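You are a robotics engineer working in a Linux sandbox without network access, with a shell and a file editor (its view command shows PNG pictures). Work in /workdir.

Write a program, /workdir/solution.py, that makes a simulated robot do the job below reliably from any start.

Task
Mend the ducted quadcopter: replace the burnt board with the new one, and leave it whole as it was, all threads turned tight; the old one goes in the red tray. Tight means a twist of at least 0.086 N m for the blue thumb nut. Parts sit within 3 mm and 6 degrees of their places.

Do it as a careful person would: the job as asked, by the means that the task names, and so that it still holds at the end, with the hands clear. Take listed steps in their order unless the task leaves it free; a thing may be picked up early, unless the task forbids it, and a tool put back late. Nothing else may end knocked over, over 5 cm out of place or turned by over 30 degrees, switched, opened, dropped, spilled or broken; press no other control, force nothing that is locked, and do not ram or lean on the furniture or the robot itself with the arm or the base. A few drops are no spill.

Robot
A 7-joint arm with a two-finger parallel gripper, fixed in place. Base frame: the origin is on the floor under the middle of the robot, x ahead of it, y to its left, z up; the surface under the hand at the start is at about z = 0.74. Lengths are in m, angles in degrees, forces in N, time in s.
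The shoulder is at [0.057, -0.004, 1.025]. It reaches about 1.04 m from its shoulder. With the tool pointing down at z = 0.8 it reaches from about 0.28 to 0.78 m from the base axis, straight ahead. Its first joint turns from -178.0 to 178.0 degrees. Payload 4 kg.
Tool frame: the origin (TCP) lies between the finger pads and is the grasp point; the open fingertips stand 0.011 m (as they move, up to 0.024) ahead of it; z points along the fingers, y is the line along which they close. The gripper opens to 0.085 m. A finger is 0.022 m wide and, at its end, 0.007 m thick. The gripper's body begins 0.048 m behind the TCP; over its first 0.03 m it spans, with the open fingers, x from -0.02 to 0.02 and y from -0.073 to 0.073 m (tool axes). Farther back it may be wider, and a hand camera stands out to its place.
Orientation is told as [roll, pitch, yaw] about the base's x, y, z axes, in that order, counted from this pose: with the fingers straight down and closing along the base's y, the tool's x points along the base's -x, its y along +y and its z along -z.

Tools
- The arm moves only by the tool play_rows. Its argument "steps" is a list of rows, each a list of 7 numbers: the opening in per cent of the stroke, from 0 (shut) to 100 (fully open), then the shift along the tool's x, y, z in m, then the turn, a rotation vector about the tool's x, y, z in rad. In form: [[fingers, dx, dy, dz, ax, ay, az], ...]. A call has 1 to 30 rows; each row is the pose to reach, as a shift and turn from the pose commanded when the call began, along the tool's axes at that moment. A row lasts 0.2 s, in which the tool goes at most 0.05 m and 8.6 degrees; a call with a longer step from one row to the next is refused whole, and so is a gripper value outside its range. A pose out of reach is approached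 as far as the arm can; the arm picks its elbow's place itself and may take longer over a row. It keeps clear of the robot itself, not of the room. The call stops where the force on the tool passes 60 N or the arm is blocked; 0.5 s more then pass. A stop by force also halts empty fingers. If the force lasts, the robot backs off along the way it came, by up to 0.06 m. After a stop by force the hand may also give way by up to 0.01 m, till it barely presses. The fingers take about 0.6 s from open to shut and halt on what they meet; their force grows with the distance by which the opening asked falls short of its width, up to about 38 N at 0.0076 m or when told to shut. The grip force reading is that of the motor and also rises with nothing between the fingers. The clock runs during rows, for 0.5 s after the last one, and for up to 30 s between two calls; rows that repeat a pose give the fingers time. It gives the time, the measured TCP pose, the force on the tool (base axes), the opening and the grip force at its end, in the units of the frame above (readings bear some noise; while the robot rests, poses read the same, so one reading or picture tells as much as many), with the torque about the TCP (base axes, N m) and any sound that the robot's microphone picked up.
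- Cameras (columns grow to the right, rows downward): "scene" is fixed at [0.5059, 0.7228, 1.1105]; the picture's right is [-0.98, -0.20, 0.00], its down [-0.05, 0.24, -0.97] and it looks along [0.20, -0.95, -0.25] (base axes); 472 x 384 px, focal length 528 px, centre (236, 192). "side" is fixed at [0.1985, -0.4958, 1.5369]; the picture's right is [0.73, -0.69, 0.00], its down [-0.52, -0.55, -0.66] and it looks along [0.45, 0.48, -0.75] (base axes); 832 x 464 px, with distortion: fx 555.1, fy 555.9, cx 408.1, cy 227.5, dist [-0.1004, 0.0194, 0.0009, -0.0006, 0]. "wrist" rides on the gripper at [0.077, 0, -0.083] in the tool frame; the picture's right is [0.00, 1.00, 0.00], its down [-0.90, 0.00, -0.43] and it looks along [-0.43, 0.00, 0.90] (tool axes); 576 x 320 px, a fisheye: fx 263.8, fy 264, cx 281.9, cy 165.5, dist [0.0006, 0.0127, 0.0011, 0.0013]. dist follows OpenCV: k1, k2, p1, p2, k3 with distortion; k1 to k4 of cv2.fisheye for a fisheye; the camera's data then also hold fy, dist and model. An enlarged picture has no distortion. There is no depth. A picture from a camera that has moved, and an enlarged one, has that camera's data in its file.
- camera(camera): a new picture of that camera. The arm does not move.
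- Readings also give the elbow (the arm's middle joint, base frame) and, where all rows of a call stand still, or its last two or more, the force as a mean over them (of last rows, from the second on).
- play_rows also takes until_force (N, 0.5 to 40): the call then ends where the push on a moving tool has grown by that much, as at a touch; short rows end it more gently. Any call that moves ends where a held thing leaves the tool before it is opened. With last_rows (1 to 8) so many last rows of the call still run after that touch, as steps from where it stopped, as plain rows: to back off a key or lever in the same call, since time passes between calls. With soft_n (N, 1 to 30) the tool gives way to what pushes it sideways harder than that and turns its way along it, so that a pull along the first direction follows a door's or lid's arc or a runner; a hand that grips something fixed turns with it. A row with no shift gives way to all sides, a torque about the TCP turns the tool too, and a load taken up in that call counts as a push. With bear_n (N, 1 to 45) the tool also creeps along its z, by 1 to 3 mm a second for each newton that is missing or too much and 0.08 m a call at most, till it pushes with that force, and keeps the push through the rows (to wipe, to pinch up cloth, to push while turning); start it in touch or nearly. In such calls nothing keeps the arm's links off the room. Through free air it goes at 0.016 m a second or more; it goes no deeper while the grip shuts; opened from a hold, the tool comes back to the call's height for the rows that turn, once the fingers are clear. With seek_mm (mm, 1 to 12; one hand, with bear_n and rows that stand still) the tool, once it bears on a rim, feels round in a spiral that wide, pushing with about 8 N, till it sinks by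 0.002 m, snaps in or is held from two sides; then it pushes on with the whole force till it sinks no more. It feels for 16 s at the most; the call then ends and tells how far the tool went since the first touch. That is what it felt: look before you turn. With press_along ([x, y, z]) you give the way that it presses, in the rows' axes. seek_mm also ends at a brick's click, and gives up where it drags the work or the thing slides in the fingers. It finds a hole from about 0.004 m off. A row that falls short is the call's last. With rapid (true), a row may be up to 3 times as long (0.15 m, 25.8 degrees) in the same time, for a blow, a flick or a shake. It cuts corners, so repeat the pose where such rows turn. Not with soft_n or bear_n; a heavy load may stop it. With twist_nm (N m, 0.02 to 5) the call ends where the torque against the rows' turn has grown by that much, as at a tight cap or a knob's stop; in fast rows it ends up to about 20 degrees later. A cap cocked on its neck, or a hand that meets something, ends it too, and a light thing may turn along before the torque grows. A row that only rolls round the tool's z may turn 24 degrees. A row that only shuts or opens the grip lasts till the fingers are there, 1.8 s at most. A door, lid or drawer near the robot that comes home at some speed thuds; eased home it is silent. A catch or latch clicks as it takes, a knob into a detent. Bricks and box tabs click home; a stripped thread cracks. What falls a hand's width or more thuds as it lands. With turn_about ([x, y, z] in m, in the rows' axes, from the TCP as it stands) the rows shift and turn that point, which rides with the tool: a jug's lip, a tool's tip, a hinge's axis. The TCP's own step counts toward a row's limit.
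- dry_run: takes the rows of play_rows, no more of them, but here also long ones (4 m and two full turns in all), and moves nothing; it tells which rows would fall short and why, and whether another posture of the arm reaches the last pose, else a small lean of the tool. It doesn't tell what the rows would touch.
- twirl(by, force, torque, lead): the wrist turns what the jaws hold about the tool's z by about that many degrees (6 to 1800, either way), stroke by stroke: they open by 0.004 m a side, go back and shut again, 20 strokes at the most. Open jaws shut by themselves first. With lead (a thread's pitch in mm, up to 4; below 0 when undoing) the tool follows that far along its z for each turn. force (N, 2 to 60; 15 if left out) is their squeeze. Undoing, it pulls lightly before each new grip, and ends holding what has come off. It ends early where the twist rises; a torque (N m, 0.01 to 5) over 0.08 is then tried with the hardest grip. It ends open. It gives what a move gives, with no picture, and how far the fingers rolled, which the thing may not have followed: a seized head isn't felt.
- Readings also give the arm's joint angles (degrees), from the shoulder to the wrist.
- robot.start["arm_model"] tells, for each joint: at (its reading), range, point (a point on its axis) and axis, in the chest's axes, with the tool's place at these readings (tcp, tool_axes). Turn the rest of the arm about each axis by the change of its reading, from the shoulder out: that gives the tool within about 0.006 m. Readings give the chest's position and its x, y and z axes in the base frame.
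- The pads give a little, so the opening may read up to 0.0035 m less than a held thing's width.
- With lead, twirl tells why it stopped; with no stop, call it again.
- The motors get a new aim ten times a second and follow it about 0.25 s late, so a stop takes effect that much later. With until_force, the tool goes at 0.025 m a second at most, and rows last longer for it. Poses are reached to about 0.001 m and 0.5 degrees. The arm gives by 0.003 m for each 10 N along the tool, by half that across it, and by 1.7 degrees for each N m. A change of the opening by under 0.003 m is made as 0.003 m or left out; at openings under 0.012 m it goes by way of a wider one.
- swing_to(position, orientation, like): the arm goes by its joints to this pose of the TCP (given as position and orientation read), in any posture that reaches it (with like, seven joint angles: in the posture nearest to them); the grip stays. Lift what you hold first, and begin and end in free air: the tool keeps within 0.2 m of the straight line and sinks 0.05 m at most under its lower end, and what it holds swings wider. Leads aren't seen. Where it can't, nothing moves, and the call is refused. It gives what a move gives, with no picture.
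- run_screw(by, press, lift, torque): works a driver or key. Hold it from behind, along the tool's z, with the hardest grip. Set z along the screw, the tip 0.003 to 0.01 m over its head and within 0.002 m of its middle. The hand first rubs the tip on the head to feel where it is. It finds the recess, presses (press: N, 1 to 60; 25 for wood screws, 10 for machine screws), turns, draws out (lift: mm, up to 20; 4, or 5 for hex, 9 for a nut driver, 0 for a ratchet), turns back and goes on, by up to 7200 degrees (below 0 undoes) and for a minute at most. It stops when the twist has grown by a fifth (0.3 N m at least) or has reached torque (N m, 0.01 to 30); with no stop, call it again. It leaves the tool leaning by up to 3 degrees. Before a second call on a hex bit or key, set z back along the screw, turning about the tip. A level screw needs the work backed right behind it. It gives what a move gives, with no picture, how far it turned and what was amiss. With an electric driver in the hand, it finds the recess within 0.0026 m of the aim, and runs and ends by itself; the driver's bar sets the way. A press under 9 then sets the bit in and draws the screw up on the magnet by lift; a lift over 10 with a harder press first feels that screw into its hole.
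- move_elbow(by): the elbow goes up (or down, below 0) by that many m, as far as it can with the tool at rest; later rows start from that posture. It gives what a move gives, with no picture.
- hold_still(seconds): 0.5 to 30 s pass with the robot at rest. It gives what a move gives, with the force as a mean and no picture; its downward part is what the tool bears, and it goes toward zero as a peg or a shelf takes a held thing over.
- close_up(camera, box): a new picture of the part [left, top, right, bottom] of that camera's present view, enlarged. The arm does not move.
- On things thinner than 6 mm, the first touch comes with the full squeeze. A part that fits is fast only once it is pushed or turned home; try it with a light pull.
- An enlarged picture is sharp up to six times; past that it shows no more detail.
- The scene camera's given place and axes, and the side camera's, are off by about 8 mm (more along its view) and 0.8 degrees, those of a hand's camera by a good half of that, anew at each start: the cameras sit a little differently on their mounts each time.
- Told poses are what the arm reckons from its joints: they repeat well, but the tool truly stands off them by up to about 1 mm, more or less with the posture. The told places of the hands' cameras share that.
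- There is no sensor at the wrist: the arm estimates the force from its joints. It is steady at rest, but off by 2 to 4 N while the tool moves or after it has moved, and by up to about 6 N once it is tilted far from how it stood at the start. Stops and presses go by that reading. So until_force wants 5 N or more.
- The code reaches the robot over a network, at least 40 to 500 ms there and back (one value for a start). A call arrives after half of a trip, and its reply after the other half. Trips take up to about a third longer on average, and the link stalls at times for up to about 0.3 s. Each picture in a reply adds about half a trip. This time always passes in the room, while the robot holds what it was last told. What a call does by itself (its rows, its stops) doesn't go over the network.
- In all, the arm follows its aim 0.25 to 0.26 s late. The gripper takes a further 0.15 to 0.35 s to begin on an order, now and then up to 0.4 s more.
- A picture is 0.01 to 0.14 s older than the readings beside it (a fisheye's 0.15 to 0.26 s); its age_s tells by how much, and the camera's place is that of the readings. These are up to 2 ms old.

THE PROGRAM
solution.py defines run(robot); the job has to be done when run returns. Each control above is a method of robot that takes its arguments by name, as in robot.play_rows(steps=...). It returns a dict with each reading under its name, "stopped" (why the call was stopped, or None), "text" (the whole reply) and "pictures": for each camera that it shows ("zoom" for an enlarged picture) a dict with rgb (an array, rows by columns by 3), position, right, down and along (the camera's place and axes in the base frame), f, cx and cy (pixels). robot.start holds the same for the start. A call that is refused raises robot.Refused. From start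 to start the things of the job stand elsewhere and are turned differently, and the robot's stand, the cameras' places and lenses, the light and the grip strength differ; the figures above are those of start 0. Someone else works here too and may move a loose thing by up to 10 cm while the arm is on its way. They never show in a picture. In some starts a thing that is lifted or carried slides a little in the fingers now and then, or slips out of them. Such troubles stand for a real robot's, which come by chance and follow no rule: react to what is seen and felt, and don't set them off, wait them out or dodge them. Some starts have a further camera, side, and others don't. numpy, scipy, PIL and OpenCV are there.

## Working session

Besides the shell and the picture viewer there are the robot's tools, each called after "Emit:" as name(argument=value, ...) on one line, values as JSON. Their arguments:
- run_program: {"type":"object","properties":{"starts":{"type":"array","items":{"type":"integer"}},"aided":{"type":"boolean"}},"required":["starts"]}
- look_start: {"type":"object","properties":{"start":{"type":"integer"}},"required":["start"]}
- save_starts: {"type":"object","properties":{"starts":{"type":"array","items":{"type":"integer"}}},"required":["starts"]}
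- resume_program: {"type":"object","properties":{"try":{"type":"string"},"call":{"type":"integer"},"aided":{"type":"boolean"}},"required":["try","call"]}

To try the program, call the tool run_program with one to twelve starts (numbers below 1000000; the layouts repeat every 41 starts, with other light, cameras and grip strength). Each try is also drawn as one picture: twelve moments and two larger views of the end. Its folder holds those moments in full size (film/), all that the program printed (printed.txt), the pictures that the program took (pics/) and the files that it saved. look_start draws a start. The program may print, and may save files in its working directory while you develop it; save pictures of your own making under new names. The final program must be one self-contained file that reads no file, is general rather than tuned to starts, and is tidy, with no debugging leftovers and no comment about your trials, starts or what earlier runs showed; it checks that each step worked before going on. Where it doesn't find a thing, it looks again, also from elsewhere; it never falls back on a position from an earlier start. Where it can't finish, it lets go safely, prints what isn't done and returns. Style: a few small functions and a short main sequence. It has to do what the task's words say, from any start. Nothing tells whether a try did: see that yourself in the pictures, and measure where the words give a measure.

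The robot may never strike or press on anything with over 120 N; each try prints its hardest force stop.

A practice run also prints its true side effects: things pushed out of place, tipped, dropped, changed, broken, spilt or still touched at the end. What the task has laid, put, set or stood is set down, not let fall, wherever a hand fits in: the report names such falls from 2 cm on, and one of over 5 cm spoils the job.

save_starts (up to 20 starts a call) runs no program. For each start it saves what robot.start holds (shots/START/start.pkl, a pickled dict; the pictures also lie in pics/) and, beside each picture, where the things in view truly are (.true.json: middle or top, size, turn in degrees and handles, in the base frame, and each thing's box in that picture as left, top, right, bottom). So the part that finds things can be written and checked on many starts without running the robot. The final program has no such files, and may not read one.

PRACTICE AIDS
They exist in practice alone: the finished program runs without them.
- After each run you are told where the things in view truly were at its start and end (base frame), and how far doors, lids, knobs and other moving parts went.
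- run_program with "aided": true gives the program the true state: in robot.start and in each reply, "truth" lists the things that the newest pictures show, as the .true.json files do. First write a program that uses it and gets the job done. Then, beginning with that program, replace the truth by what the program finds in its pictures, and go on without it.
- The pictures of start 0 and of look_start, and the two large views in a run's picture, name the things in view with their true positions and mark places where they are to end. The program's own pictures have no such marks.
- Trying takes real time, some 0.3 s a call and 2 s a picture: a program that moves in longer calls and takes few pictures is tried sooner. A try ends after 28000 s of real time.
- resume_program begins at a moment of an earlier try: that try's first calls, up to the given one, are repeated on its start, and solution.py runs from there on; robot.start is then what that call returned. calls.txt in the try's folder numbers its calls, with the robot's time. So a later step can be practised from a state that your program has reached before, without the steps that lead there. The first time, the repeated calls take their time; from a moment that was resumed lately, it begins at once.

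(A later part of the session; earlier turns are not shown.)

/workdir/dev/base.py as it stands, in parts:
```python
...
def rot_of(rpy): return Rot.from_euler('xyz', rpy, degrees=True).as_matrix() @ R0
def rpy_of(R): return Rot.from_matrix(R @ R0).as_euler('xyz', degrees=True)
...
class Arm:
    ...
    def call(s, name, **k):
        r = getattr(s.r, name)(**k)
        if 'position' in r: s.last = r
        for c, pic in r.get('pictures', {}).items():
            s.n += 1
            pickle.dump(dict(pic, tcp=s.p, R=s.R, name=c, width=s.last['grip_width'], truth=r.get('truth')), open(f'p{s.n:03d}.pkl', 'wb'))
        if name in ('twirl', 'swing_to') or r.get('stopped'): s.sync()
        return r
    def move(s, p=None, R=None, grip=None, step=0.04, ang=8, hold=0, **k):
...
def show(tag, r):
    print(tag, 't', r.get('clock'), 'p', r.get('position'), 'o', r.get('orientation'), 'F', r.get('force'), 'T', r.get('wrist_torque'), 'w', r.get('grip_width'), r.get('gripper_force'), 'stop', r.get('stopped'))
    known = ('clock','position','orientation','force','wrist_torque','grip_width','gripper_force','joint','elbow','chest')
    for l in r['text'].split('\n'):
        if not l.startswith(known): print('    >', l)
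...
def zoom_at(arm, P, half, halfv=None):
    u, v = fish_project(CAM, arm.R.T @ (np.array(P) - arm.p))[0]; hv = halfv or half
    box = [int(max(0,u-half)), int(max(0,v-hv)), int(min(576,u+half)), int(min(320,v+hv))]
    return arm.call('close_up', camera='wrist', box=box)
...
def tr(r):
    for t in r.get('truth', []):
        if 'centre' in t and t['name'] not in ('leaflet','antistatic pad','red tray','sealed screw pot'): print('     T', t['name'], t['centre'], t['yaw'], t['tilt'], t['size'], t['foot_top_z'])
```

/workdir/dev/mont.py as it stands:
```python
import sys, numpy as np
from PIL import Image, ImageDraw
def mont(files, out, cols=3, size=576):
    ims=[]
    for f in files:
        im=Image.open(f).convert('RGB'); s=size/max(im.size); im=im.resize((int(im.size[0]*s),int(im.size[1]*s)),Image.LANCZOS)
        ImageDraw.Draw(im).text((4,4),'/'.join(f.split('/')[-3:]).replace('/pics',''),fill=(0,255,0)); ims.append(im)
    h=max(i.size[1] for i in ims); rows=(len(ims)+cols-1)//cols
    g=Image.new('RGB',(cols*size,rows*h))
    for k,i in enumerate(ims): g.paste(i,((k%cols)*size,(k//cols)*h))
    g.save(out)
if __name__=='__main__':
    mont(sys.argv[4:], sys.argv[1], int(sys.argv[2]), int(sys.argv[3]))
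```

```bash
cd /workdir; grep -v '^\[' runs/004_start0/printed.txt | cut -c1-220; ls runs/004_start0 runs/004_start0/pics
```

```text
above 100 t 2.7 p [0.4692, 0.0404, 0.7755] o [0.0, 0.0, 0.0] F [2.7, 0.4, 2.3] T [-0.11, 0.44, 0.04] w 0.0851 0.0 stop None
    > mean force: [2.91, 0.48, 1.59]
touch 100 t 6.4 p [0.4698, 0.0406, 0.7511] o [0.0, 0.0, 0.0] F [1.9, 0.6, 4.0] T [-0.02, 0.09, 0.17] w 0.0851 0.7 stop stopped in row 15: the force on the tool changed by as much as was asked; the commanded pose now lies
    > stopped in row 15: the force on the tool changed by as much as was asked; the commanded pose now lies on the row's line, as far along as the tool got
  still t 7.6 p [0.4698, 0.0405, 0.7511] o [0.0, 0.0, 0.0] F [2.0, 0.5, 3.7] T [0.01, 0.1, 0.19] w 0.0851 0.3 stop None
    > mean force: [2.01, 0.58, 3.69]
above 75 t 9.1 p [0.4698, 0.0396, 0.7748] o [0.0, 0.0, 0.0] F [2.9, 1.1, 1.4] T [-0.2, 0.37, 0.04] w 0.0644 0.1 stop None
    > mean force: [2.75, 1.07, 1.79]
touch 75 t 12.3 p [0.4701, 0.0395, 0.758] o [0.0, 0.0, 0.0] F [2.2, -0.1, 1.7] T [0.01, 0.4, 0.11] w 0.0644 0.0 stop stopped in row 12: the force on the tool changed by as much as was asked; the commanded pose now lies o
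    > stopped in row 12: the force on the tool changed by as much as was asked; the commanded pose now lies on the row's line, as far along as the tool got
  still t 13.5 p [0.4701, 0.0395, 0.758] o [0.0, 0.0, 0.0] F [2.0, 0.0, 1.2] T [0.01, 0.4, 0.12] w 0.0644 0.7 stop None
    > mean force: [2.08, -0.01, 1.27]
above 60 t 15.0 p [0.47, 0.0402, 0.7748] o [0.0, 0.0, 0.0] F [1.9, -0.1, 2.2] T [0.06, 0.25, -0.17] w 0.0511 0.0 stop None
    > mean force: [1.94, 0.11, 2.61]
touch 60 t 17.6 p [0.4706, 0.0405, 0.7609] o [0.0, 0.0, 0.0] F [2.7, 1.9, 2.8] T [-0.28, 0.36, 0.02] w 0.0511 0.1 stop stopped in row 10: the force on the tool changed by as much as was asked; the commanded pose now lies
    > stopped in row 10: the force on the tool changed by as much as was asked; the commanded pose now lies on the row's line, as far along as the tool got
  still t 18.9 p [0.4708, 0.0403, 0.7609] o [0.0, 0.0, 0.0] F [3.0, 1.7, 2.1] T [-0.26, 0.38, 0.02] w 0.0511 0.1 stop None
    > mean force: [2.91, 1.74, 2.14]
above 47 t 20.4 p [0.4694, 0.0397, 0.7749] o [0.0, 0.0, 0.0] F [2.6, 2.7, 0.7] T [-0.32, 0.35, 0.03] w 0.0405 0.1 stop None
    > mean force: [2.47, 2.62, 1.08]
touch 47 t 22.9 p [0.4698, 0.0398, 0.7625] o [0.0, 0.0, 0.0] F [3.2, -0.9, 1.3] T [0.25, 0.41, -0.02] w 0.0405 0.1 stop stopped in row 9: the force on the tool changed by as much as was asked; the commanded pose now lies
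    > stopped in row 9: the force on the tool changed by as much as was asked; the commanded pose now lies on the row's line, as far along as the tool got
  still t 24.2 p [0.4697, 0.0397, 0.7625] o [0.0, 0.0, 0.0] F [2.8, -1.0, 0.6] T [0.26, 0.37, -0.01] w 0.0405 0.0 stop None
    > mean force: [2.91, -0.93, 0.77]
above 21 t 25.7 p [0.4693, 0.0399, 0.7752] o [0.0, 0.0, 0.0] F [1.9, 1.1, 0.4] T [-0.41, 0.21, -0.01] w 0.0173 0.0 stop None
    > mean force: [1.78, 1.01, 0.66]
touch 21 t 28.1 p [0.4697, 0.04, 0.7643] o [0.0, 0.0, 0.0] F [4.2, -0.3, 0.9] T [-0.08, 0.48, 0.15] w 0.0173 0.1 stop stopped in row 8: the force on the tool changed by as much as was asked; the commanded pose now lies o
    > stopped in row 8: the force on the tool changed by as much as was asked; the commanded pose now lies on the row's line, as far along as the tool got
  still t 29.4 p [0.4697, 0.0398, 0.7643] o [0.0, 0.0, 0.0] F [4.2, -0.1, 0.4] T [-0.09, 0.49, 0.16] w 0.0173 0.0 stop None
    > mean force: [4.2, -0.23, 0.51]
above 0 t 30.9 p [0.4702, 0.0399, 0.7746] o [0.0, 0.0, 0.0] F [2.8, 2.0, 1.2] T [-0.33, 0.39, 0.13] w 0.0 26.9 stop None
    > mean force: [2.75, 1.98, 1.5]
touch 0 t 33.1 p [0.4703, 0.0399, 0.764] o [0.0, 0.0, 0.0] F [1.5, 1.3, 2.7] T [-0.26, 0.36, 0.26] w 0.0 27.5 stop stopped in row 8: the force on the tool changed by as much as was asked; the commanded pose now lies on t
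    > stopped in row 8: the force on the tool changed by as much as was asked; the commanded pose now lies on the row's line, as far along as the tool got
  still t 34.4 p [0.4704, 0.0397, 0.764] o [0.0, 0.0, 0.0] F [1.6, 1.3, 2.2] T [-0.25, 0.33, 0.26] w 0.0 27.0 stop None
    > mean force: [1.64, 1.24, 2.34]
up t 35.7 p [0.469, 0.0399, 0.8802] o [0.0, -0.1, 0.0] F [1.7, -1.1, 1.9] T [0.12, 0.26, 0.15] w 0.038 0.0 stop None
over t 37.9 p [0.7214, -0.0651, 0.8798] o [0.1, 0.1, 0.0] F [3.2, 1.0, 1.5] T [-0.21, 0.59, 0.12] w 0.038 0.2 stop None
again t 39.2 p [0.7214, -0.0648, 0.8803] o [0.0, 0.0, 0.0] F [2.4, 1.1, 1.0] T [-0.23, 0.48, 0.13] w 0.038 0.1 stop None
    > mean force: [2.4, 1.11, 0.99]
over t 40.4 p [0.7211, -0.0647, 0.8394] o [0.0, 0.0, 0.0] F [4.5, 0.4, 1.3] T [-0.24, 0.75, 0.11] w 0.038 0.1 stop None
at t 42.1 p [0.7218, -0.0649, 0.818] o [0.0, 0.0, 0.0] F [3.0, 2.8, 2.7] T [-0.46, 0.37, 0.16] w 0.038 0.1 stop None
shut t 44.3 p [0.7218, -0.0647, 0.8185] o [0.0, 0.0, 0.0] F [2.9, 2.8, 2.9] T [-0.44, 0.37, 0.12] w 0.0181 37.5 stop None
    > mean force: [2.94, 2.83, 2.85]
twirl t 115.2 p [0.7221, -0.0646, 0.82] o [-0.3, 0.6, -9.9] F [3.0, 0.5, 0.4] T [-0.22, 0.51, 0.11] w 0.0279 0.0 stop None
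    > mean force: [2.96, 0.39, 0.36]
    > fingers rolled: -710.0
    > strokes: 5
     T new board [0.686, 0.071, 0.744] 150.0 0 [0.04, 0.04, 0.009] [0.74, 0.749]
     T orange canopy [0.663, -0.065, 0.802] -90.0 0 [0.051, 0.136, 0.03] [0.787, 0.817]
     T blue thumb nut [0.722, -0.065, 0.799] -102.0 0 [0.018, 0.018, 0.014] [0.792, 0.806]
twirl t 186.0 p [0.7225, -0.0648, 0.8216] o [-0.3, 0.1, -9.8] F [3.6, 0.4, 1.1] T [-0.13, 0.43, 0.05] w 0.0276 0.0 stop None
    > mean force: [3.45, 0.44, 1.11]
    > fingers rolled: -720.0
    > strokes: 5
     T new board [0.686, 0.071, 0.744] 150.0 0 [0.04, 0.04, 0.009] [0.74, 0.749]
     T orange canopy [0.663, -0.065, 0.802] -90.0 0 [0.051, 0.136, 0.03] [0.787, 0.817]
     T blue thumb nut [0.722, -0.065, 0.8] -108.0 0 [0.018, 0.018, 0.014] [0.793, 0.807]
twirl t 255.6 p [0.7223, -0.0647, 0.8237] o [-0.3, -0.2, -10.0] F [0.7, 2.3, 0.3] T [-0.35, 0.16, 0.19] w 0.0268 0.1 stop None
    > mean force: [0.84, 2.21, 0.31]
    > fingers rolled: -720.0
    > strokes: 5
     T new board [0.686, 0.071, 0.744] 150.0 0 [0.04, 0.04, 0.009] [0.74, 0.749]
     T orange canopy [0.663, -0.065, 0.802] -90.0 0 [0.051, 0.136, 0.03] [0.787, 0.817]
     T blue thumb nut [0.722, -0.065, 0.802] -123.0 0 [0.018, 0.018, 0.014] [0.795, 0.809]
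runs/004_start0:
calls.txt
film
film.png
p001.pkl
p002.pkl
p003.pkl
p004.pkl
p005.pkl
p006.pkl
pics
printed.txt
solution.py

runs/004_start0/pics:
000_scene.json
000_scene.png
000_side.json
000_side.png
000_wrist.json
000_wrist.png
031_zoom.json
031_zoom.png
033_zoom.json
033_zoom.png
036_zoom.json
036_zoom.png
039_zoom.json
039_zoom.png
042_zoom.json
042_zoom.png
043_zoom.json
043_zoom.png
```

View /workdir/runs/004_start0/film.png

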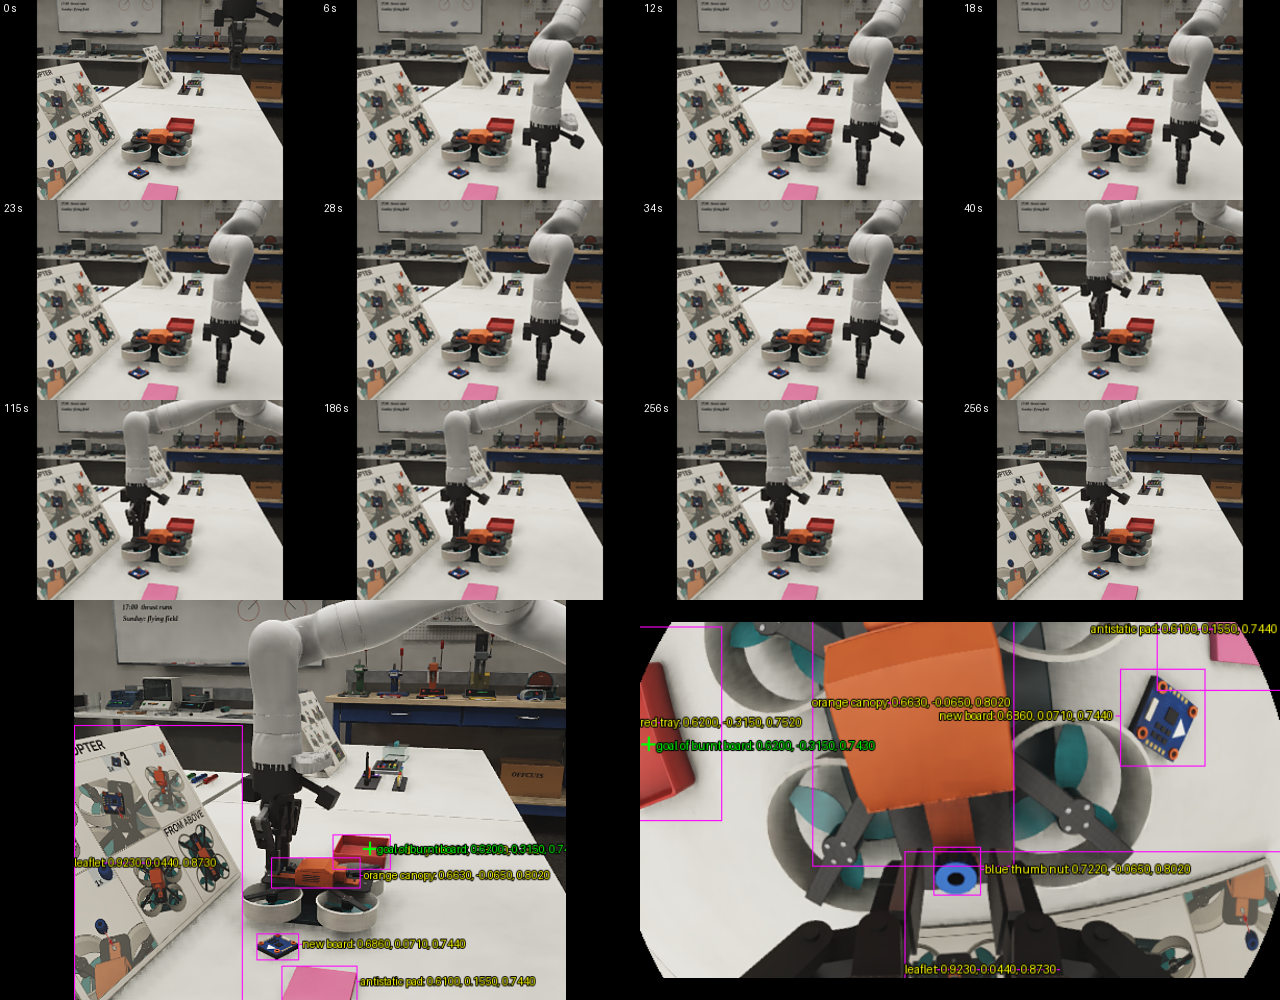

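```bash
cd /workdir; tail -8 runs/004_start0/calls.txt; cat > dev/e3.py <<'EOF'
import time
def run(robot):
    a = Arm(robot)
    D = rot_of([0,0,0])
    t0 = time.time()
    for k in range(8):
        r = a.call('twirl', by=-360, lead=-0.8, force=20); show('twirl', r); print('real', time.time()-t0)
        r = zoom_at(a, [0.722,-0.065,0.8], 60); tr(r)
        if a.last['grip_width'] < 0.02: break
    a.grip = 0
    r = a.move(a.cp+[0,0,0.03], step=0.005, until_force=8); show('lift', r)
    r = a.move([0.722,-0.065,0.86], D); show('lift', r)
    r = zoom_at(a, [0.722,-0.065,0.82], 70); tr(r)
    r = a.move([0.48,-0.15,0.86], D); show('carry', r)
    r = a.move([0.48,-0.15,0.775], D); show('carry', r)
    r = a.move([0.48,-0.15,0.755], D, step=0.002, until_force=6); show('set', r)
    r = zoom_at(a, [0.48,-0.15,0.75], 70); tr(r)
    r = a.move(grip=45, hold=3)
    r = a.move([0.48,-0.15,0.86], D, grip=45)
    r = zoom_at(a, [0.48,-0.15,0.75], 50); tr(r)
    r = a.move([0.74,-0.065,0.86], D, grip=85)
    r = zoom_at(a, [0.722,-0.065,0.79], 50); tr(r)
    r = a.move([0.66,-0.065,0.86], D, grip=85)
    r = a.move([0.66,-0.065,0.8145], D, step=0.005, until_force=8); show('at canopy', r)
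    r = a.move(grip=0, hold=4); show('shut', r)
    r = a.call('camera', camera='wrist'); tr(r)
    r = a.move(a.cp+[0,0,0.04], step=0.002); show('lift', r)
    r = a.call('camera', camera='wrist'); tr(r)
    a.call('close_up', camera='scene', box=[150, 205, 310, 315])
    r = zoom_at(a, a.p+[-0.055,0,-0.025], 50); tr(r)
    r = a.move([0.42,-0.04,0.86], D); show('carry', r)
    r = a.move([0.42,-0.04,0.78], D); show('carry', r)
    r = a.move([0.42,-0.04,0.755], D, step=0.002, until_force=6); show('set', r)
    r = a.move(grip=85, hold=3)
    r = a.move([0.42,-0.04,0.88], D, grip=100)
    r = zoom_at(a, [0.42,-0.04,0.75], 120); tr(r)
    for yaw, p in ((0,[0.70,-0.065,0.85]),(-90,[0.66,-0.085,0.85]),(90,[0.66,-0.045,0.85])):
        r = a.move(p, rot_of([0,0,yaw]), hold=2); show('view', r)
        r = zoom_at(a, [0.66,-0.065,0.79], 150); tr(r)
        r = zoom_at(a, [0.66,-0.065,0.79], 55)
    a.call('close_up', camera='scene', box=[190, 235, 280, 295])
    print('real', time.time()-t0)
EOF
cat dev/base.py dev/e3.py > solution.py
```

```text
26 44.8 s close_up
27 115.2 s twirl
28 115.4 s close_up
29 186.0 s twirl
30 186.2 s close_up
31 255.6 s twirl
32 255.8 s close_up
33 256.1 s close_up
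```

Emit:
resume_program(try="004_start0", call=31, aided=true)

```text
start 0: the program ran to its end; ended at 328 s after 38 calls; force stops 0; side effects: none; picture: runs/005_start0/film.png
truly, at the start (base frame, m): new board middle [0.686, 0.071, 0.744], turned 150.0 degrees; orange canopy middle [0.663, -0.065, 0.802], turned -90.0 degrees; blue thumb nut middle [0.722, -0.065, 0.797], turned -90.0 degrees; red tray top [0.62, -0.315, 0.743], turned -90.0 degrees; antistatic pad middle [0.61, 0.155, 0.744], turned -90.0 degrees
truly, at the end (base frame, m): new board middle [0.686, 0.071, 0.744], turned 150.0 degrees; orange canopy middle [0.423, -0.041, 0.755], turned -90.0 degrees; blue thumb nut middle [0.482, -0.151, 0.747], turned 67.0 degrees; burnt board middle [0.66, -0.065, 0.791], turned -90.0 degrees; red tray top [0.62, -0.315, 0.743], turned -90.0 degrees; antistatic pad middle [0.61, 0.155, 0.744], turned -90.0 degrees; leaflet middle [0.923, 0.044, 0.873], turned -93.0 degrees; red tray middle [0.62, -0.315, 0.752], turned -90.0 degrees
] F [3.2, 0.8, -0.2] T [-0.13, 0.49, 0.06] w 0.0503 37.4 stop None
carry t 308.9 p [0.4193, -0.0405, 0.7798] o [0.2, 0.1, 0.2] F [1.6, -0.6, 1.3] T [-0.03, 0.24, 0.07] w 0.0503 37.6 stop None
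set t 311.3 p [0.4202, -0.0407, 0.7684] o [0.2, 0.1, 0.2] F [1.8, 0.3, 1.7] T [0.04, 0.24, 0.26] w 0.0503 37.6 stop stopped in row 9: the force on the tool changed by as much as was asked; the commanded pose now lies on the row's line, as far along as the tool got
    > stopped in row 9: the force on the tool changed by as much as was asked; the commanded pose now lies on the row's line, as far along as the tool got
     T new board [0.686, 0.071, 0.744] 150.0 0 [0.04, 0.04, 0.009] [0.74, 0.749]
     T orange canopy [0.423, -0.041, 0.755] -90.0 0 [0.051, 0.136, 0.03] [0.74, 0.77]
     T blue thumb nut [0.482, -0.151, 0.747] 67.0 0 [0.018, 0.018, 0.014] [0.74, 0.754]
view t 317.7 p [0.6991, -0.0653, 0.851] o [0.0, -0.2, -0.3] F [2.0, 1.4, 1.7] T [-0.23, 0.33, 0.03] w 0.0851 0.0 stop None
    > mean force: [2.44, 1.36, 2.25]
     T new board [0.686, 0.071, 0.744] 150.0 0 [0.04, 0.04, 0.009] [0.74, 0.749]
     T orange canopy [0.423, -0.041, 0.755] -90.0 0 [0.051, 0.136, 0.03] [0.74, 0.77]
     T blue thumb nut [0.482, -0.151, 0.747] 67.0 0 [0.018, 0.018, 0.014] [0.74, 0.754]
     T burnt board [0.66, -0.065, 0.791] -90.0 0 [0.04, 0.04, 0.009] [0.787, 0.796]
view t 321.8 p [0.6589, -0.085, 0.8506] o [0.1, -0.3, -90.1] F [2.6, -0.7, 0.7] T [0.11, 0.35, 0.08] w 0.0851 0.0 stop None
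    > mean force: [2.58, -0.6, 0.75]
     T new board [0.686, 0.071, 0.744] 150.0 0 [0.04, 0.04, 0.009] [0.74, 0.749]
     T orange canopy [0.423, -0.041, 0.755] -90.0 0 [0.051, 0.136, 0.03] [0.74, 0.77]
     T blue thumb nut [0.482, -0.151, 0.747] 67.0 0 [0.018, 0.018, 0.014] [0.74, 0.754]
     T burnt board [0.66, -0.065, 0.791] -90.0 0 [0.04, 0.04, 0.009] [0.787, 0.796]
view t 327.3 p [0.6569, -0.0573, 0.8499] o [-0.4, -0.1, 30.8] F [2.4, 1.5, 1.8] T [-0.19, 0.39, 0.12] w 0.0851 0.1 stop None
    > out of reach, approached as far as the arm can: row 16 (row 16: joint 7 at its end (1 is at the shoulder); short by 0.002 m and 4.0 degrees)
     T new board [0.686, 0.071, 0.744] 150.0 0 [0.04, 0.04, 0.009] [0.74, 0.749]
     T orange canopy [0.423, -0.041, 0.755] -90.0 0 [0.051, 0.136, 0.03] [0.74, 0.77]
     T blue thumb nut [0.482, -0.151, 0.747] 67.0 0 [0.018, 0.018, 0.014] [0.74, 0.754]
     T burnt board [0.66, -0.065, 0.791] -90.0 0 [0.04, 0.04, 0.009] [0.787, 0.796]
real 86.72180771827698
```

```bash
cd /workdir; grep -v 'new board' runs/005_start0/printed.txt | cut -c1-200 | head -50; python3 dev/mont.py /tmp/b.png 4 480 $(ls runs/005_start0/pics/*_zoom.png runs/005_start0/pics/*_wrist.png | sort | tail -16)
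```

```text
twirl t 274.2 p [0.7204, -0.0643, 0.8294] o [-0.2, -0.2, -10.0] F [2.2, 2.5, 0.5] T [-0.42, 0.46, 0.11] w 0.0163 38.0 stop it has come off its thread and is still held
    > fingers rolled: -180.0
    > strokes: 2
    > stopped: it has come off its thread and is still held
real 18.84459400177002
     T orange canopy [0.663, -0.065, 0.802] -90.0 0 [0.051, 0.136, 0.03] [0.787, 0.817]
     T blue thumb nut [0.721, -0.065, 0.807] 57.0 1 [0.018, 0.018, 0.014] [0.8, 0.814]
lift t 276.6 p [0.7209, -0.0639, 0.8596] o [-0.2, -0.2, -10.0] F [3.1, 2.3, 0.0] T [-0.52, 0.47, 0.02] w 0.0163 37.9 stop None
lift t 277.7 p [0.722, -0.0652, 0.8595] o [-0.1, -0.1, 0.2] F [4.0, 1.3, 1.7] T [-0.23, 0.57, 0.21] w 0.0163 38.3 stop None
     T orange canopy [0.663, -0.065, 0.802] -90.0 0 [0.051, 0.136, 0.03] [0.787, 0.817]
     T blue thumb nut [0.723, -0.065, 0.837] 67.0 1 [0.018, 0.018, 0.014] [0.83, 0.844]
carry t 280.2 p [0.4795, -0.1501, 0.8607] o [0.0, 0.0, 0.2] F [2.7, 0.7, 0.9] T [0.08, 0.51, -0.01] w 0.0163 37.8 stop None
carry t 281.5 p [0.4802, -0.1503, 0.7755] o [0.0, 0.1, 0.1] F [1.9, 1.1, 1.3] T [-0.1, 0.42, 0.13] w 0.0163 37.7 stop None
set t 283.5 p [0.4808, -0.15, 0.7692] o [0.0, 0.1, 0.1] F [1.8, 2.1, 1.4] T [-0.08, 0.35, 0.15] w 0.0163 37.6 stop stopped in row 6: the force on the tool changed by as much as was asked; the commande
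    > stopped in row 6: the force on the tool changed by as much as was asked; the commanded pose now lies on the row's line, as far along as the tool got
     T orange canopy [0.663, -0.065, 0.802] -90.0 0 [0.051, 0.136, 0.03] [0.787, 0.817]
     T blue thumb nut [0.482, -0.15, 0.747] 67.0 0 [0.018, 0.018, 0.014] [0.74, 0.754]
     T orange canopy [0.663, -0.065, 0.802] -90.0 0 [0.051, 0.136, 0.03] [0.787, 0.817]
     T blue thumb nut [0.482, -0.151, 0.747] 67.0 0 [0.018, 0.018, 0.014] [0.74, 0.754]
     T orange canopy [0.663, -0.065, 0.802] -90.0 0 [0.051, 0.136, 0.03] [0.787, 0.817]
     T blue thumb nut [0.482, -0.151, 0.747] 67.0 0 [0.018, 0.018, 0.014] [0.74, 0.754]
at canopy t 294.8 p [0.6593, -0.0662, 0.814] o [0.0, 0.1, 0.1] F [0.7, 0.3, 1.5] T [-0.14, 0.15, 0.17] w 0.0728 0.0 stop None
shut t 297.2 p [0.6597, -0.0654, 0.8154] o [0.2, 0.1, 0.1] F [-0.1, 4.3, 3.6] T [-0.27, 0.13, 0.14] w 0.0503 37.4 stop None
    > mean force: [0.14, 3.16, 2.95]
     T orange canopy [0.663, -0.066, 0.802] -90.0 0 [0.051, 0.136, 0.03] [0.787, 0.817]
     T blue thumb nut [0.482, -0.151, 0.747] 67.0 0 [0.018, 0.018, 0.014] [0.74, 0.754]
lift t 303.1 p [0.6587, -0.0654, 0.8543] o [0.2, 0.1, 0.1] F [-0.7, 1.3, 0.9] T [-0.2, -0.05, 0.08] w 0.0503 38.0 stop None
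     T orange canopy [0.663, -0.065, 0.841] -90.0 0 [0.051, 0.136, 0.03] [0.826, 0.856]
     T blue thumb nut [0.482, -0.151, 0.747] 67.0 0 [0.018, 0.018, 0.014] [0.74, 0.754]
     T orange canopy [0.663, -0.065, 0.841] -90.0 0 [0.051, 0.136, 0.03] [0.826, 0.856]
     T blue thumb nut [0.482, -0.151, 0.747] 67.0 0 [0.018, 0.018, 0.014] [0.74, 0.754]
     T burnt board [0.66, -0.065, 0.791] -90.0 0 [0.04, 0.04, 0.009] [0.787, 0.796]
carry t 307.0 p [0.42, -0.0403, 0.8605] o [0.2, 0.1, 0.2] F [3.2, 0.8, -0.2] T [-0.13, 0.49, 0.06] w 0.0503 37.4 stop None
carry t 308.9 p [0.4193, -0.0405, 0.7798] o [0.2, 0.1, 0.2] F [1.6, -0.6, 1.3] T [-0.03, 0.24, 0.07] w 0.0503 37.6 stop None
set t 311.3 p [0.4202, -0.0407, 0.7684] o [0.2, 0.1, 0.2] F [1.8, 0.3, 1.7] T [0.04, 0.24, 0.26] w 0.0503 37.6 stop stopped in row 9: the force on the tool changed by as much as was asked; the command
    > stopped in row 9: the force on the tool changed by as much as was asked; the commanded pose now lies on the row's line, as far along as the tool got
     T orange canopy [0.423, -0.041, 0.755] -90.0 0 [0.051, 0.136, 0.03] [0.74, 0.77]
     T blue thumb nut [0.482, -0.151, 0.747] 67.0 0 [0.018, 0.018, 0.014] [0.74, 0.754]
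view t 317.7 p [0.6991, -0.0653, 0.851] o [0.0, -0.2, -0.3] F [2.0, 1.4, 1.7] T [-0.23, 0.33, 0.03] w 0.0851 0.0 stop None
    > mean force: [2.44, 1.36, 2.25]
     T orange canopy [0.423, -0.041, 0.755] -90.0 0 [0.051, 0.136, 0.03] [0.74, 0.77]
     T blue thumb nut [0.482, -0.151, 0.747] 67.0 0 [0.018, 0.018, 0.014] [0.74, 0.754]
     T burnt board [0.66, -0.065, 0.791] -90.0 0 [0.04, 0.04, 0.009] [0.787, 0.796]
view t 321.8 p [0.6589, -0.085, 0.8506] o [0.1, -0.3, -90.1] F [2.6, -0.7, 0.7] T [0.11, 0.35, 0.08] w 0.0851 0.0 stop None
    > mean force: [2.58, -0.6, 0.75]
     T orange canopy [0.423, -0.041, 0.755] -90.0 0 [0.051, 0.136, 0.03] [0.74, 0.77]
     T blue thumb nut [0.482, -0.151, 0.747] 67.0 0 [0.018, 0.018, 0.014] [0.74, 0.754]
     T burnt board [0.66, -0.065, 0.791] -90.0 0 [0.04, 0.04, 0.009] [0.787, 0.796]
view t 327.3 p [0.6569, -0.0573, 0.8499] o [-0.4, -0.1, 30.8] F [2.4, 1.5, 1.8] T [-0.19, 0.39, 0.12] w 0.0851 0.1 stop None
    > out of reach, approached as far as the arm can: row 16 (row 16: joint 7 at its end (1 is at the shoulder); short by 0.002 m and 4.0 degrees)
```

View /tmp/b.png

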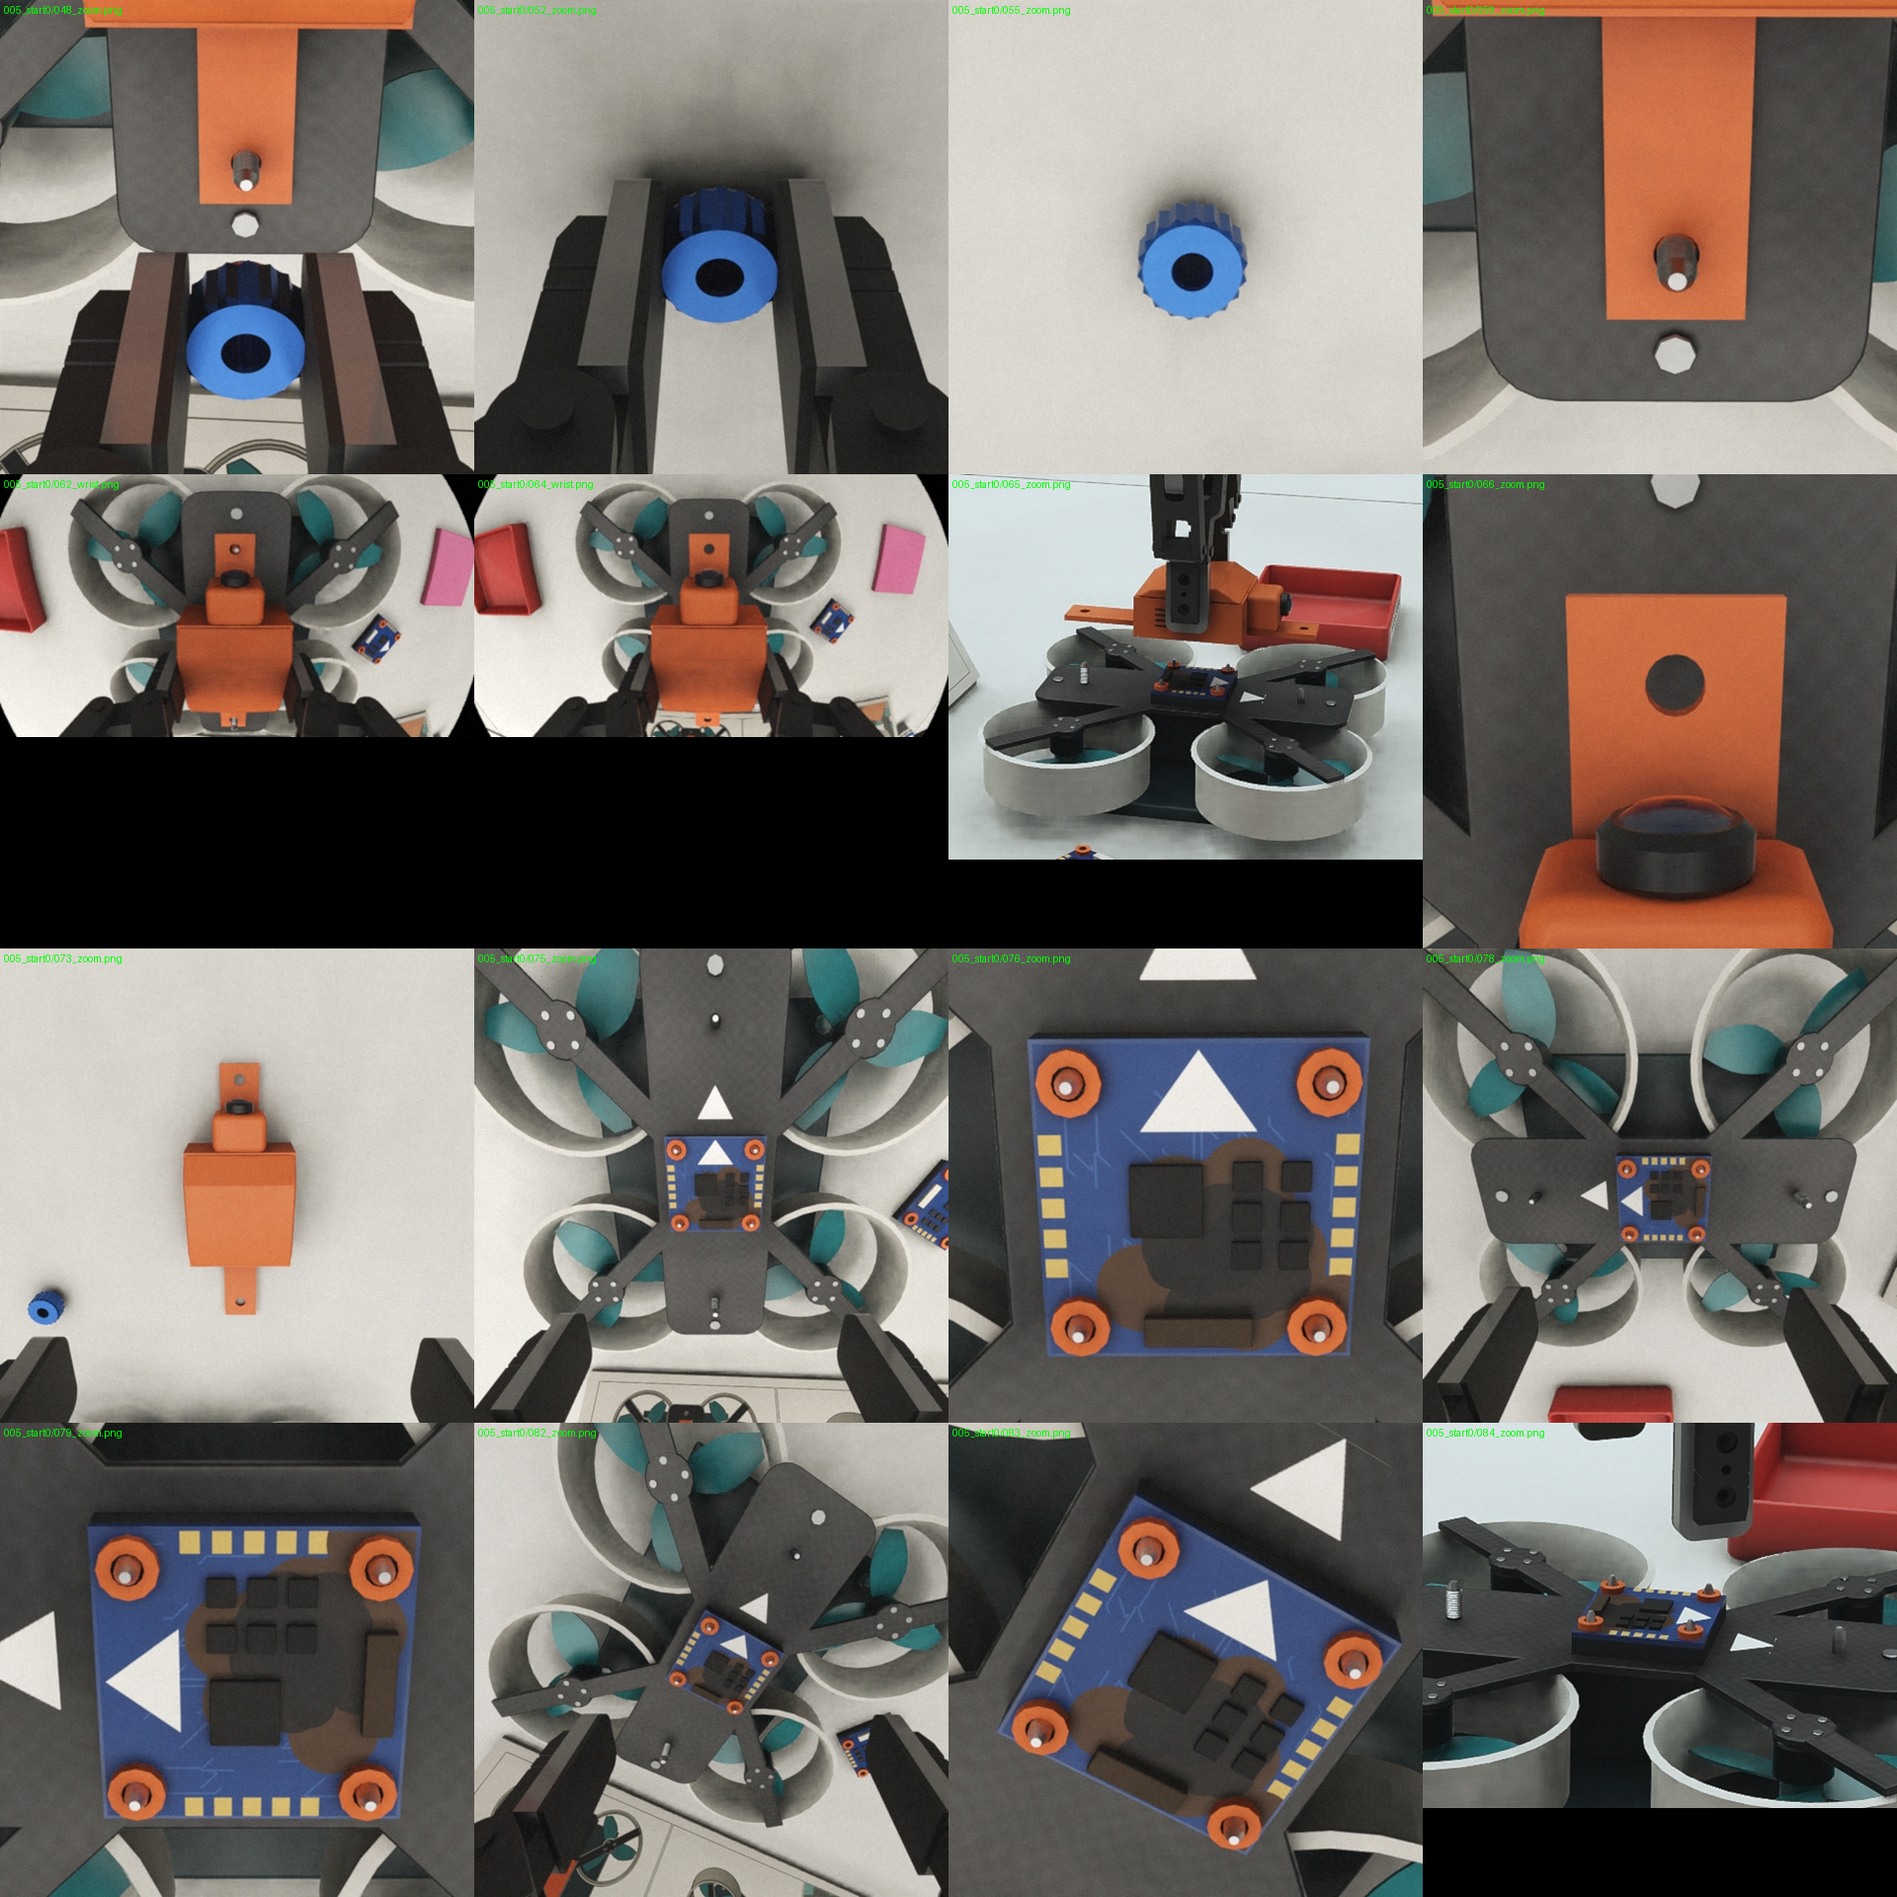

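```bash
cd /workdir; tail -12 runs/005_start0/calls.txt; cat > dev/e4.py <<'EOF'
import time
def settle(a, p, R):
    a.move(p, R, hold=1)
    for k in range(3):
        e = np.array(p) - a.p
        print('   err', e*1000, rpy_of(a.R) - rpy_of(R))
        if np.linalg.norm(e[:2]) < 0.0003: break
        a.move(a.cp + e, R, hold=1)
def run(robot):
    a = Arm(robot)
    D = rot_of([0,0,0])
    a.move([0.66,-0.065,0.85], D, grip=62)
    settle(a, [0.66,-0.065,0.82], D)
    r = a.move([0.66,-0.065,0.80], step=0.002, until_force=6); show('at board', r)
    r = a.move(a.p+[0,0,0.001]); show('back', r)
    zoom_at(a, [0.66,-0.065,0.79], 75)
    r = a.move(grip=0, hold=4); show('shut', r)
    for k in range(5):
        r = a.move(a.cp+[0,0,0.002], step=0.001, hold=1); show('lift', r)
    r = a.move(a.cp+[0,0,0.02], step=0.004); show('lift', r)
    r = zoom_at(a, a.p+[0,0,-0.015], 75); tr(r)
    a.move(a.cp+[0,0,0.03])
    r = a.move([0.62,-0.315,0.86], D); r = a.call('camera', camera='wrist')
    r = a.move([0.62,-0.315,0.785], D)
    r = a.move([0.62,-0.315,0.755], D, step=0.002, until_force=6); show('set', r)
    r = a.move(grip=60, hold=3)
    r = a.move([0.62,-0.315,0.87], D); r = zoom_at(a, [0.62,-0.315,0.75], 100); tr(r)
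    C = np.array([0.66,-0.065,0.787])
    a.grip = 100
    for rpy, off in (([0,0,0],[0.04,0,0.08]),([0,0,-90],[0,-0.03,0.08]),([0,-25,-90],[0,0.0,0.07]),([0,0,-180],[-0.04,0,0.08]),([0,0,-270],[0,0.03,0.08])):
        r = a.move(C+off+[0,0,0.0], rot_of(rpy), hold=2); show('view', r); print(r['joint angles'])
        r = zoom_at(a, C, 150)
        for dx in (-0.06,0,0.065):
            r = zoom_at(a, C+[dx,0,0], 50)
    a.move(C+[0,0,0.1], rot_of([0,0,-135]))
    a.move([0.686,0.071,0.86], rot_of([0,0,-120]), grip=62)
    r = zoom_at(a, [0.686,0.071,0.745], 50); tr(r)
EOF
cat dev/base.py dev/e4.py > solution.py
```

```text
58 314.6 s play_rows
59 314.8 s close_up
60 317.7 s play_rows
61 317.9 s close_up
62 318.2 s close_up
63 321.8 s play_rows
64 322.1 s close_up
65 322.4 s close_up
66 327.3 s play_rows
67 327.6 s close_up
68 327.9 s close_up
69 328.2 s close_up
```

Emit:
resume_program(try="005_start0", call=62, aided=true)

```text
start 0: the program ran to its end; ended at 384 s after 52 calls; force stops 0; side effects: none; picture: runs/006_start0/film.png
truly, at the start (base frame, m): new board middle [0.686, 0.071, 0.744], turned 150.0 degrees; orange canopy middle [0.663, -0.065, 0.802], turned -90.0 degrees; blue thumb nut middle [0.722, -0.065, 0.797], turned -90.0 degrees; red tray top [0.62, -0.315, 0.743], turned -90.0 degrees; antistatic pad middle [0.61, 0.155, 0.744], turned -90.0 degrees
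truly, at the end (base frame, m): new board middle [0.686, 0.071, 0.744], turned 150.0 degrees; orange canopy middle [0.423, -0.041, 0.755], turned -90.0 degrees; blue thumb nut middle [0.482, -0.151, 0.747], turned 67.0 degrees; burnt board middle [0.661, -0.065, 0.791], turned -90.0 degrees; red tray top [0.62, -0.315, 0.743], turned -90.0 degrees; antistatic pad middle [0.61, 0.155, 0.744], turned -90.0 degrees; leaflet middle [0.923, 0.044, 0.873], turned -93.0 degrees; red tray middle [0.62, -0.315, 0.752], turned -90.0 degrees
.041, 0.755] -90.0 0 [0.051, 0.136, 0.03] [0.74, 0.77]
     T blue thumb nut [0.482, -0.151, 0.747] 67.0 0 [0.018, 0.018, 0.014] [0.74, 0.754]
     T burnt board [0.66, -0.065, 0.791] -90.0 0 [0.04, 0.04, 0.009] [0.787, 0.796]
set t 351.1 p [0.6542, -0.1362, 0.8085] o [11.2, -0.5, 0.2] F [2.4, -1.5, 3.8] T [0.04, 0.51, 0.07] w 0.0 27.3 stop stopped in row 25: the force on the tool changed by as much as was asked; the commanded pose now lies on the row's line, as far along as the tool got
    > stops so far: 2
    > stopped in row 25: the force on the tool changed by as much as was asked; the commanded pose now lies on the row's line, as far along as the tool got
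     T new board [0.686, 0.071, 0.744] 150.0 0 [0.04, 0.04, 0.009] [0.74, 0.749]
     T orange canopy [0.423, -0.041, 0.755] -90.0 0 [0.051, 0.136, 0.03] [0.74, 0.77]
     T blue thumb nut [0.482, -0.151, 0.747] 67.0 0 [0.018, 0.018, 0.014] [0.74, 0.754]
     T burnt board [0.661, -0.065, 0.791] -90.0 0 [0.04, 0.04, 0.009] [0.787, 0.796]
view t 358.7 p [0.7023, -0.0482, 0.8632] o [0.5, -0.2, -0.1] F [2.6, 1.7, 1.6] T [-0.34, 0.4, 0.04] w 0.0851 0.0 stop None
    > mean force: [2.91, 2.17, 1.36]
    > stops so far: 2
[-25.5, 80.1, -96.9, 51.3, 86.1, 101.1, 153.1]
view t 363.5 p [0.6621, -0.0783, 0.8627] o [0.4, 0.6, -90.1] F [1.6, -0.5, 0.9] T [0.04, 0.45, -0.06] w 0.0851 0.1 stop None
    > mean force: [1.63, -0.6, 0.68]
    > stops so far: 2
[-34.0, 78.2, -94.2, 63.2, 80.9, 98.3, 59.5]
view t 366.7 p [0.663, -0.0484, 0.8534] o [0.4, -24.3, -90.3] F [1.4, 0.9, -0.4] T [-0.13, 0.29, 0.2] w 0.0851 0.1 stop None
    > mean force: [1.45, 0.91, -0.17]
    > stops so far: 2
[-18.7, 72.2, -75.1, 65.1, 85.5, 101.0, 47.6]
view t 371.6 p [0.6226, -0.0482, 0.8627] o [-0.8, 0.3, 180.0] F [2.5, 0.0, 0.7] T [0.04, 0.37, 0.13] w 0.0851 0.0 stop None
    > mean force: [2.18, 0.32, 0.77]
    > stops so far: 2
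[-36.3, 69.9, -82.3, 74.5, 68.1, 87.6, -36.5]
view t 376.4 p [0.6631, -0.0185, 0.8634] o [-0.1, -0.5, 90.0] F [3.3, 0.3, 1.1] T [-0.06, 0.35, 0.06] w 0.0851 0.0 stop None
    > mean force: [3.02, 0.16, 1.02]
    > stops so far: 2
[-27.2, 65.6, -68.7, 64.0, 58.3, 83.0, -120.3]
     T new board [0.686, 0.071, 0.744] 150.0 0 [0.04, 0.04, 0.009] [0.74, 0.749]
     T orange canopy [0.423, -0.041, 0.755] -90.0 0 [0.051, 0.136, 0.03] [0.74, 0.77]
     T blue thumb nut [0.482, -0.151, 0.747] 67.0 0 [0.018, 0.018, 0.014] [0.74, 0.754]
     T burnt board [0.661, -0.065, 0.791] -90.0 0 [0.04, 0.04, 0.009] [0.787, 0.796]
```

```bash
cd /workdir; grep -v '  T ' runs/006_start0/printed.txt | cut -c1-300 | head -40
```

```text
   err [0.3 0.2 0.5] [-0.2  0.   0.2]
   err [-0.4  0.5  0.2] [-0.2  0.   0.2]
   err [-0.3 -0.6  0.3] [-0.2  0.   0.2]
at board t 327.3 p [0.6593, -0.0651, 0.7994] o [-0.2, 0.0, 0.2] F [3.0, 1.2, 2.4] T [-0.22, 0.49, 0.15] w 0.0532 0.1 stop None
back t 328.3 p [0.6596, -0.0654, 0.7999] o [-0.2, 0.0, 0.2] F [3.1, 1.4, 2.4] T [-0.24, 0.5, 0.15] w 0.0532 0.1 stop None
shut t 330.9 p [0.6597, -0.0646, 0.7999] o [-0.1, 0.0, 0.2] F [2.5, 4.0, 2.5] T [-0.25, 0.24, 0.05] w 0.0521 37.8 stop None
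    > mean force: [2.95, 2.84, 2.84]
lift t 332.5 p [0.6597, -0.0646, 0.7999] o [-0.1, 0.1, 0.2] F [3.4, 4.3, -1.1] T [-0.31, 0.14, 0.01] w 0.0521 37.6 stop None
lift t 334.0 p [0.6597, -0.0646, 0.7999] o [-0.1, 0.1, 0.2] F [4.9, 4.3, -4.1] T [-0.3, 0.19, 0.06] w 0.0521 37.3 stop None
lift t 335.5 p [0.6597, -0.0646, 0.8] o [-0.1, 0.1, 0.2] F [6.0, 4.3, -7.4] T [-0.38, 0.12, 0.04] w 0.0521 37.7 stop None
lift t 337.0 p [0.6597, -0.0646, 0.8] o [-0.1, 0.1, 0.2] F [7.4, 4.1, -10.7] T [-0.24, 0.12, 0.21] w 0.0521 37.4 stop None
lift t 338.6 p [0.6597, -0.0646, 0.8] o [-0.1, 0.2, 0.2] F [9.0, 4.6, -12.8] T [-0.69, 0.49, -0.05] w 0.0521 37.4 stop None
lift t 340.5 p [0.6597, -0.0646, 0.8] o [-0.1, 0.3, 0.2] F [21.3, 1.7, -26.8] T [-0.52, -0.23, 0.2] w 0.0521 37.7 stop None
set t 351.1 p [0.6542, -0.1362, 0.8085] o [11.2, -0.5, 0.2] F [2.4, -1.5, 3.8] T [0.04, 0.51, 0.07] w 0.0 27.3 stop stopped in row 25: the force on the tool changed by as much as was asked; the commanded pose now lies on the row's line, as far along as the tool got
    > stops so far: 2
    > stopped in row 25: the force on the tool changed by as much as was asked; the commanded pose now lies on the row's line, as far along as the tool got
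view t 358.7 p [0.7023, -0.0482, 0.8632] o [0.5, -0.2, -0.1] F [2.6, 1.7, 1.6] T [-0.34, 0.4, 0.04] w 0.0851 0.0 stop None
    > mean force: [2.91, 2.17, 1.36]
    > stops so far: 2
[-25.5, 80.1, -96.9, 51.3, 86.1, 101.1, 153.1]
view t 363.5 p [0.6621, -0.0783, 0.8627] o [0.4, 0.6, -90.1] F [1.6, -0.5, 0.9] T [0.04, 0.45, -0.06] w 0.0851 0.1 stop None
    > mean force: [1.63, -0.6, 0.68]
    > stops so far: 2
[-34.0, 78.2, -94.2, 63.2, 80.9, 98.3, 59.5]
view t 366.7 p [0.663, -0.0484, 0.8534] o [0.4, -24.3, -90.3] F [1.4, 0.9, -0.4] T [-0.13, 0.29, 0.2] w 0.0851 0.1 stop None
    > mean force: [1.45, 0.91, -0.17]
    > stops so far: 2
[-18.7, 72.2, -75.1, 65.1, 85.5, 101.0, 47.6]
view t 371.6 p [0.6226, -0.0482, 0.8627] o [-0.8, 0.3, 180.0] F [2.5, 0.0, 0.7] T [0.04, 0.37, 0.13] w 0.0851 0.0 stop None
    > mean force: [2.18, 0.32, 0.77]
    > stops so far: 2
[-36.3, 69.9, -82.3, 74.5, 68.1, 87.6, -36.5]
view t 376.4 p [0.6631, -0.0185, 0.8634] o [-0.1, -0.5, 90.0] F [3.3, 0.3, 1.1] T [-0.06, 0.35, 0.06] w 0.0851 0.0 stop None
    > mean force: [3.02, 0.16, 1.02]
    > stops so far: 2
[-27.2, 65.6, -68.7, 64.0, 58.3, 83.0, -120.3]
```

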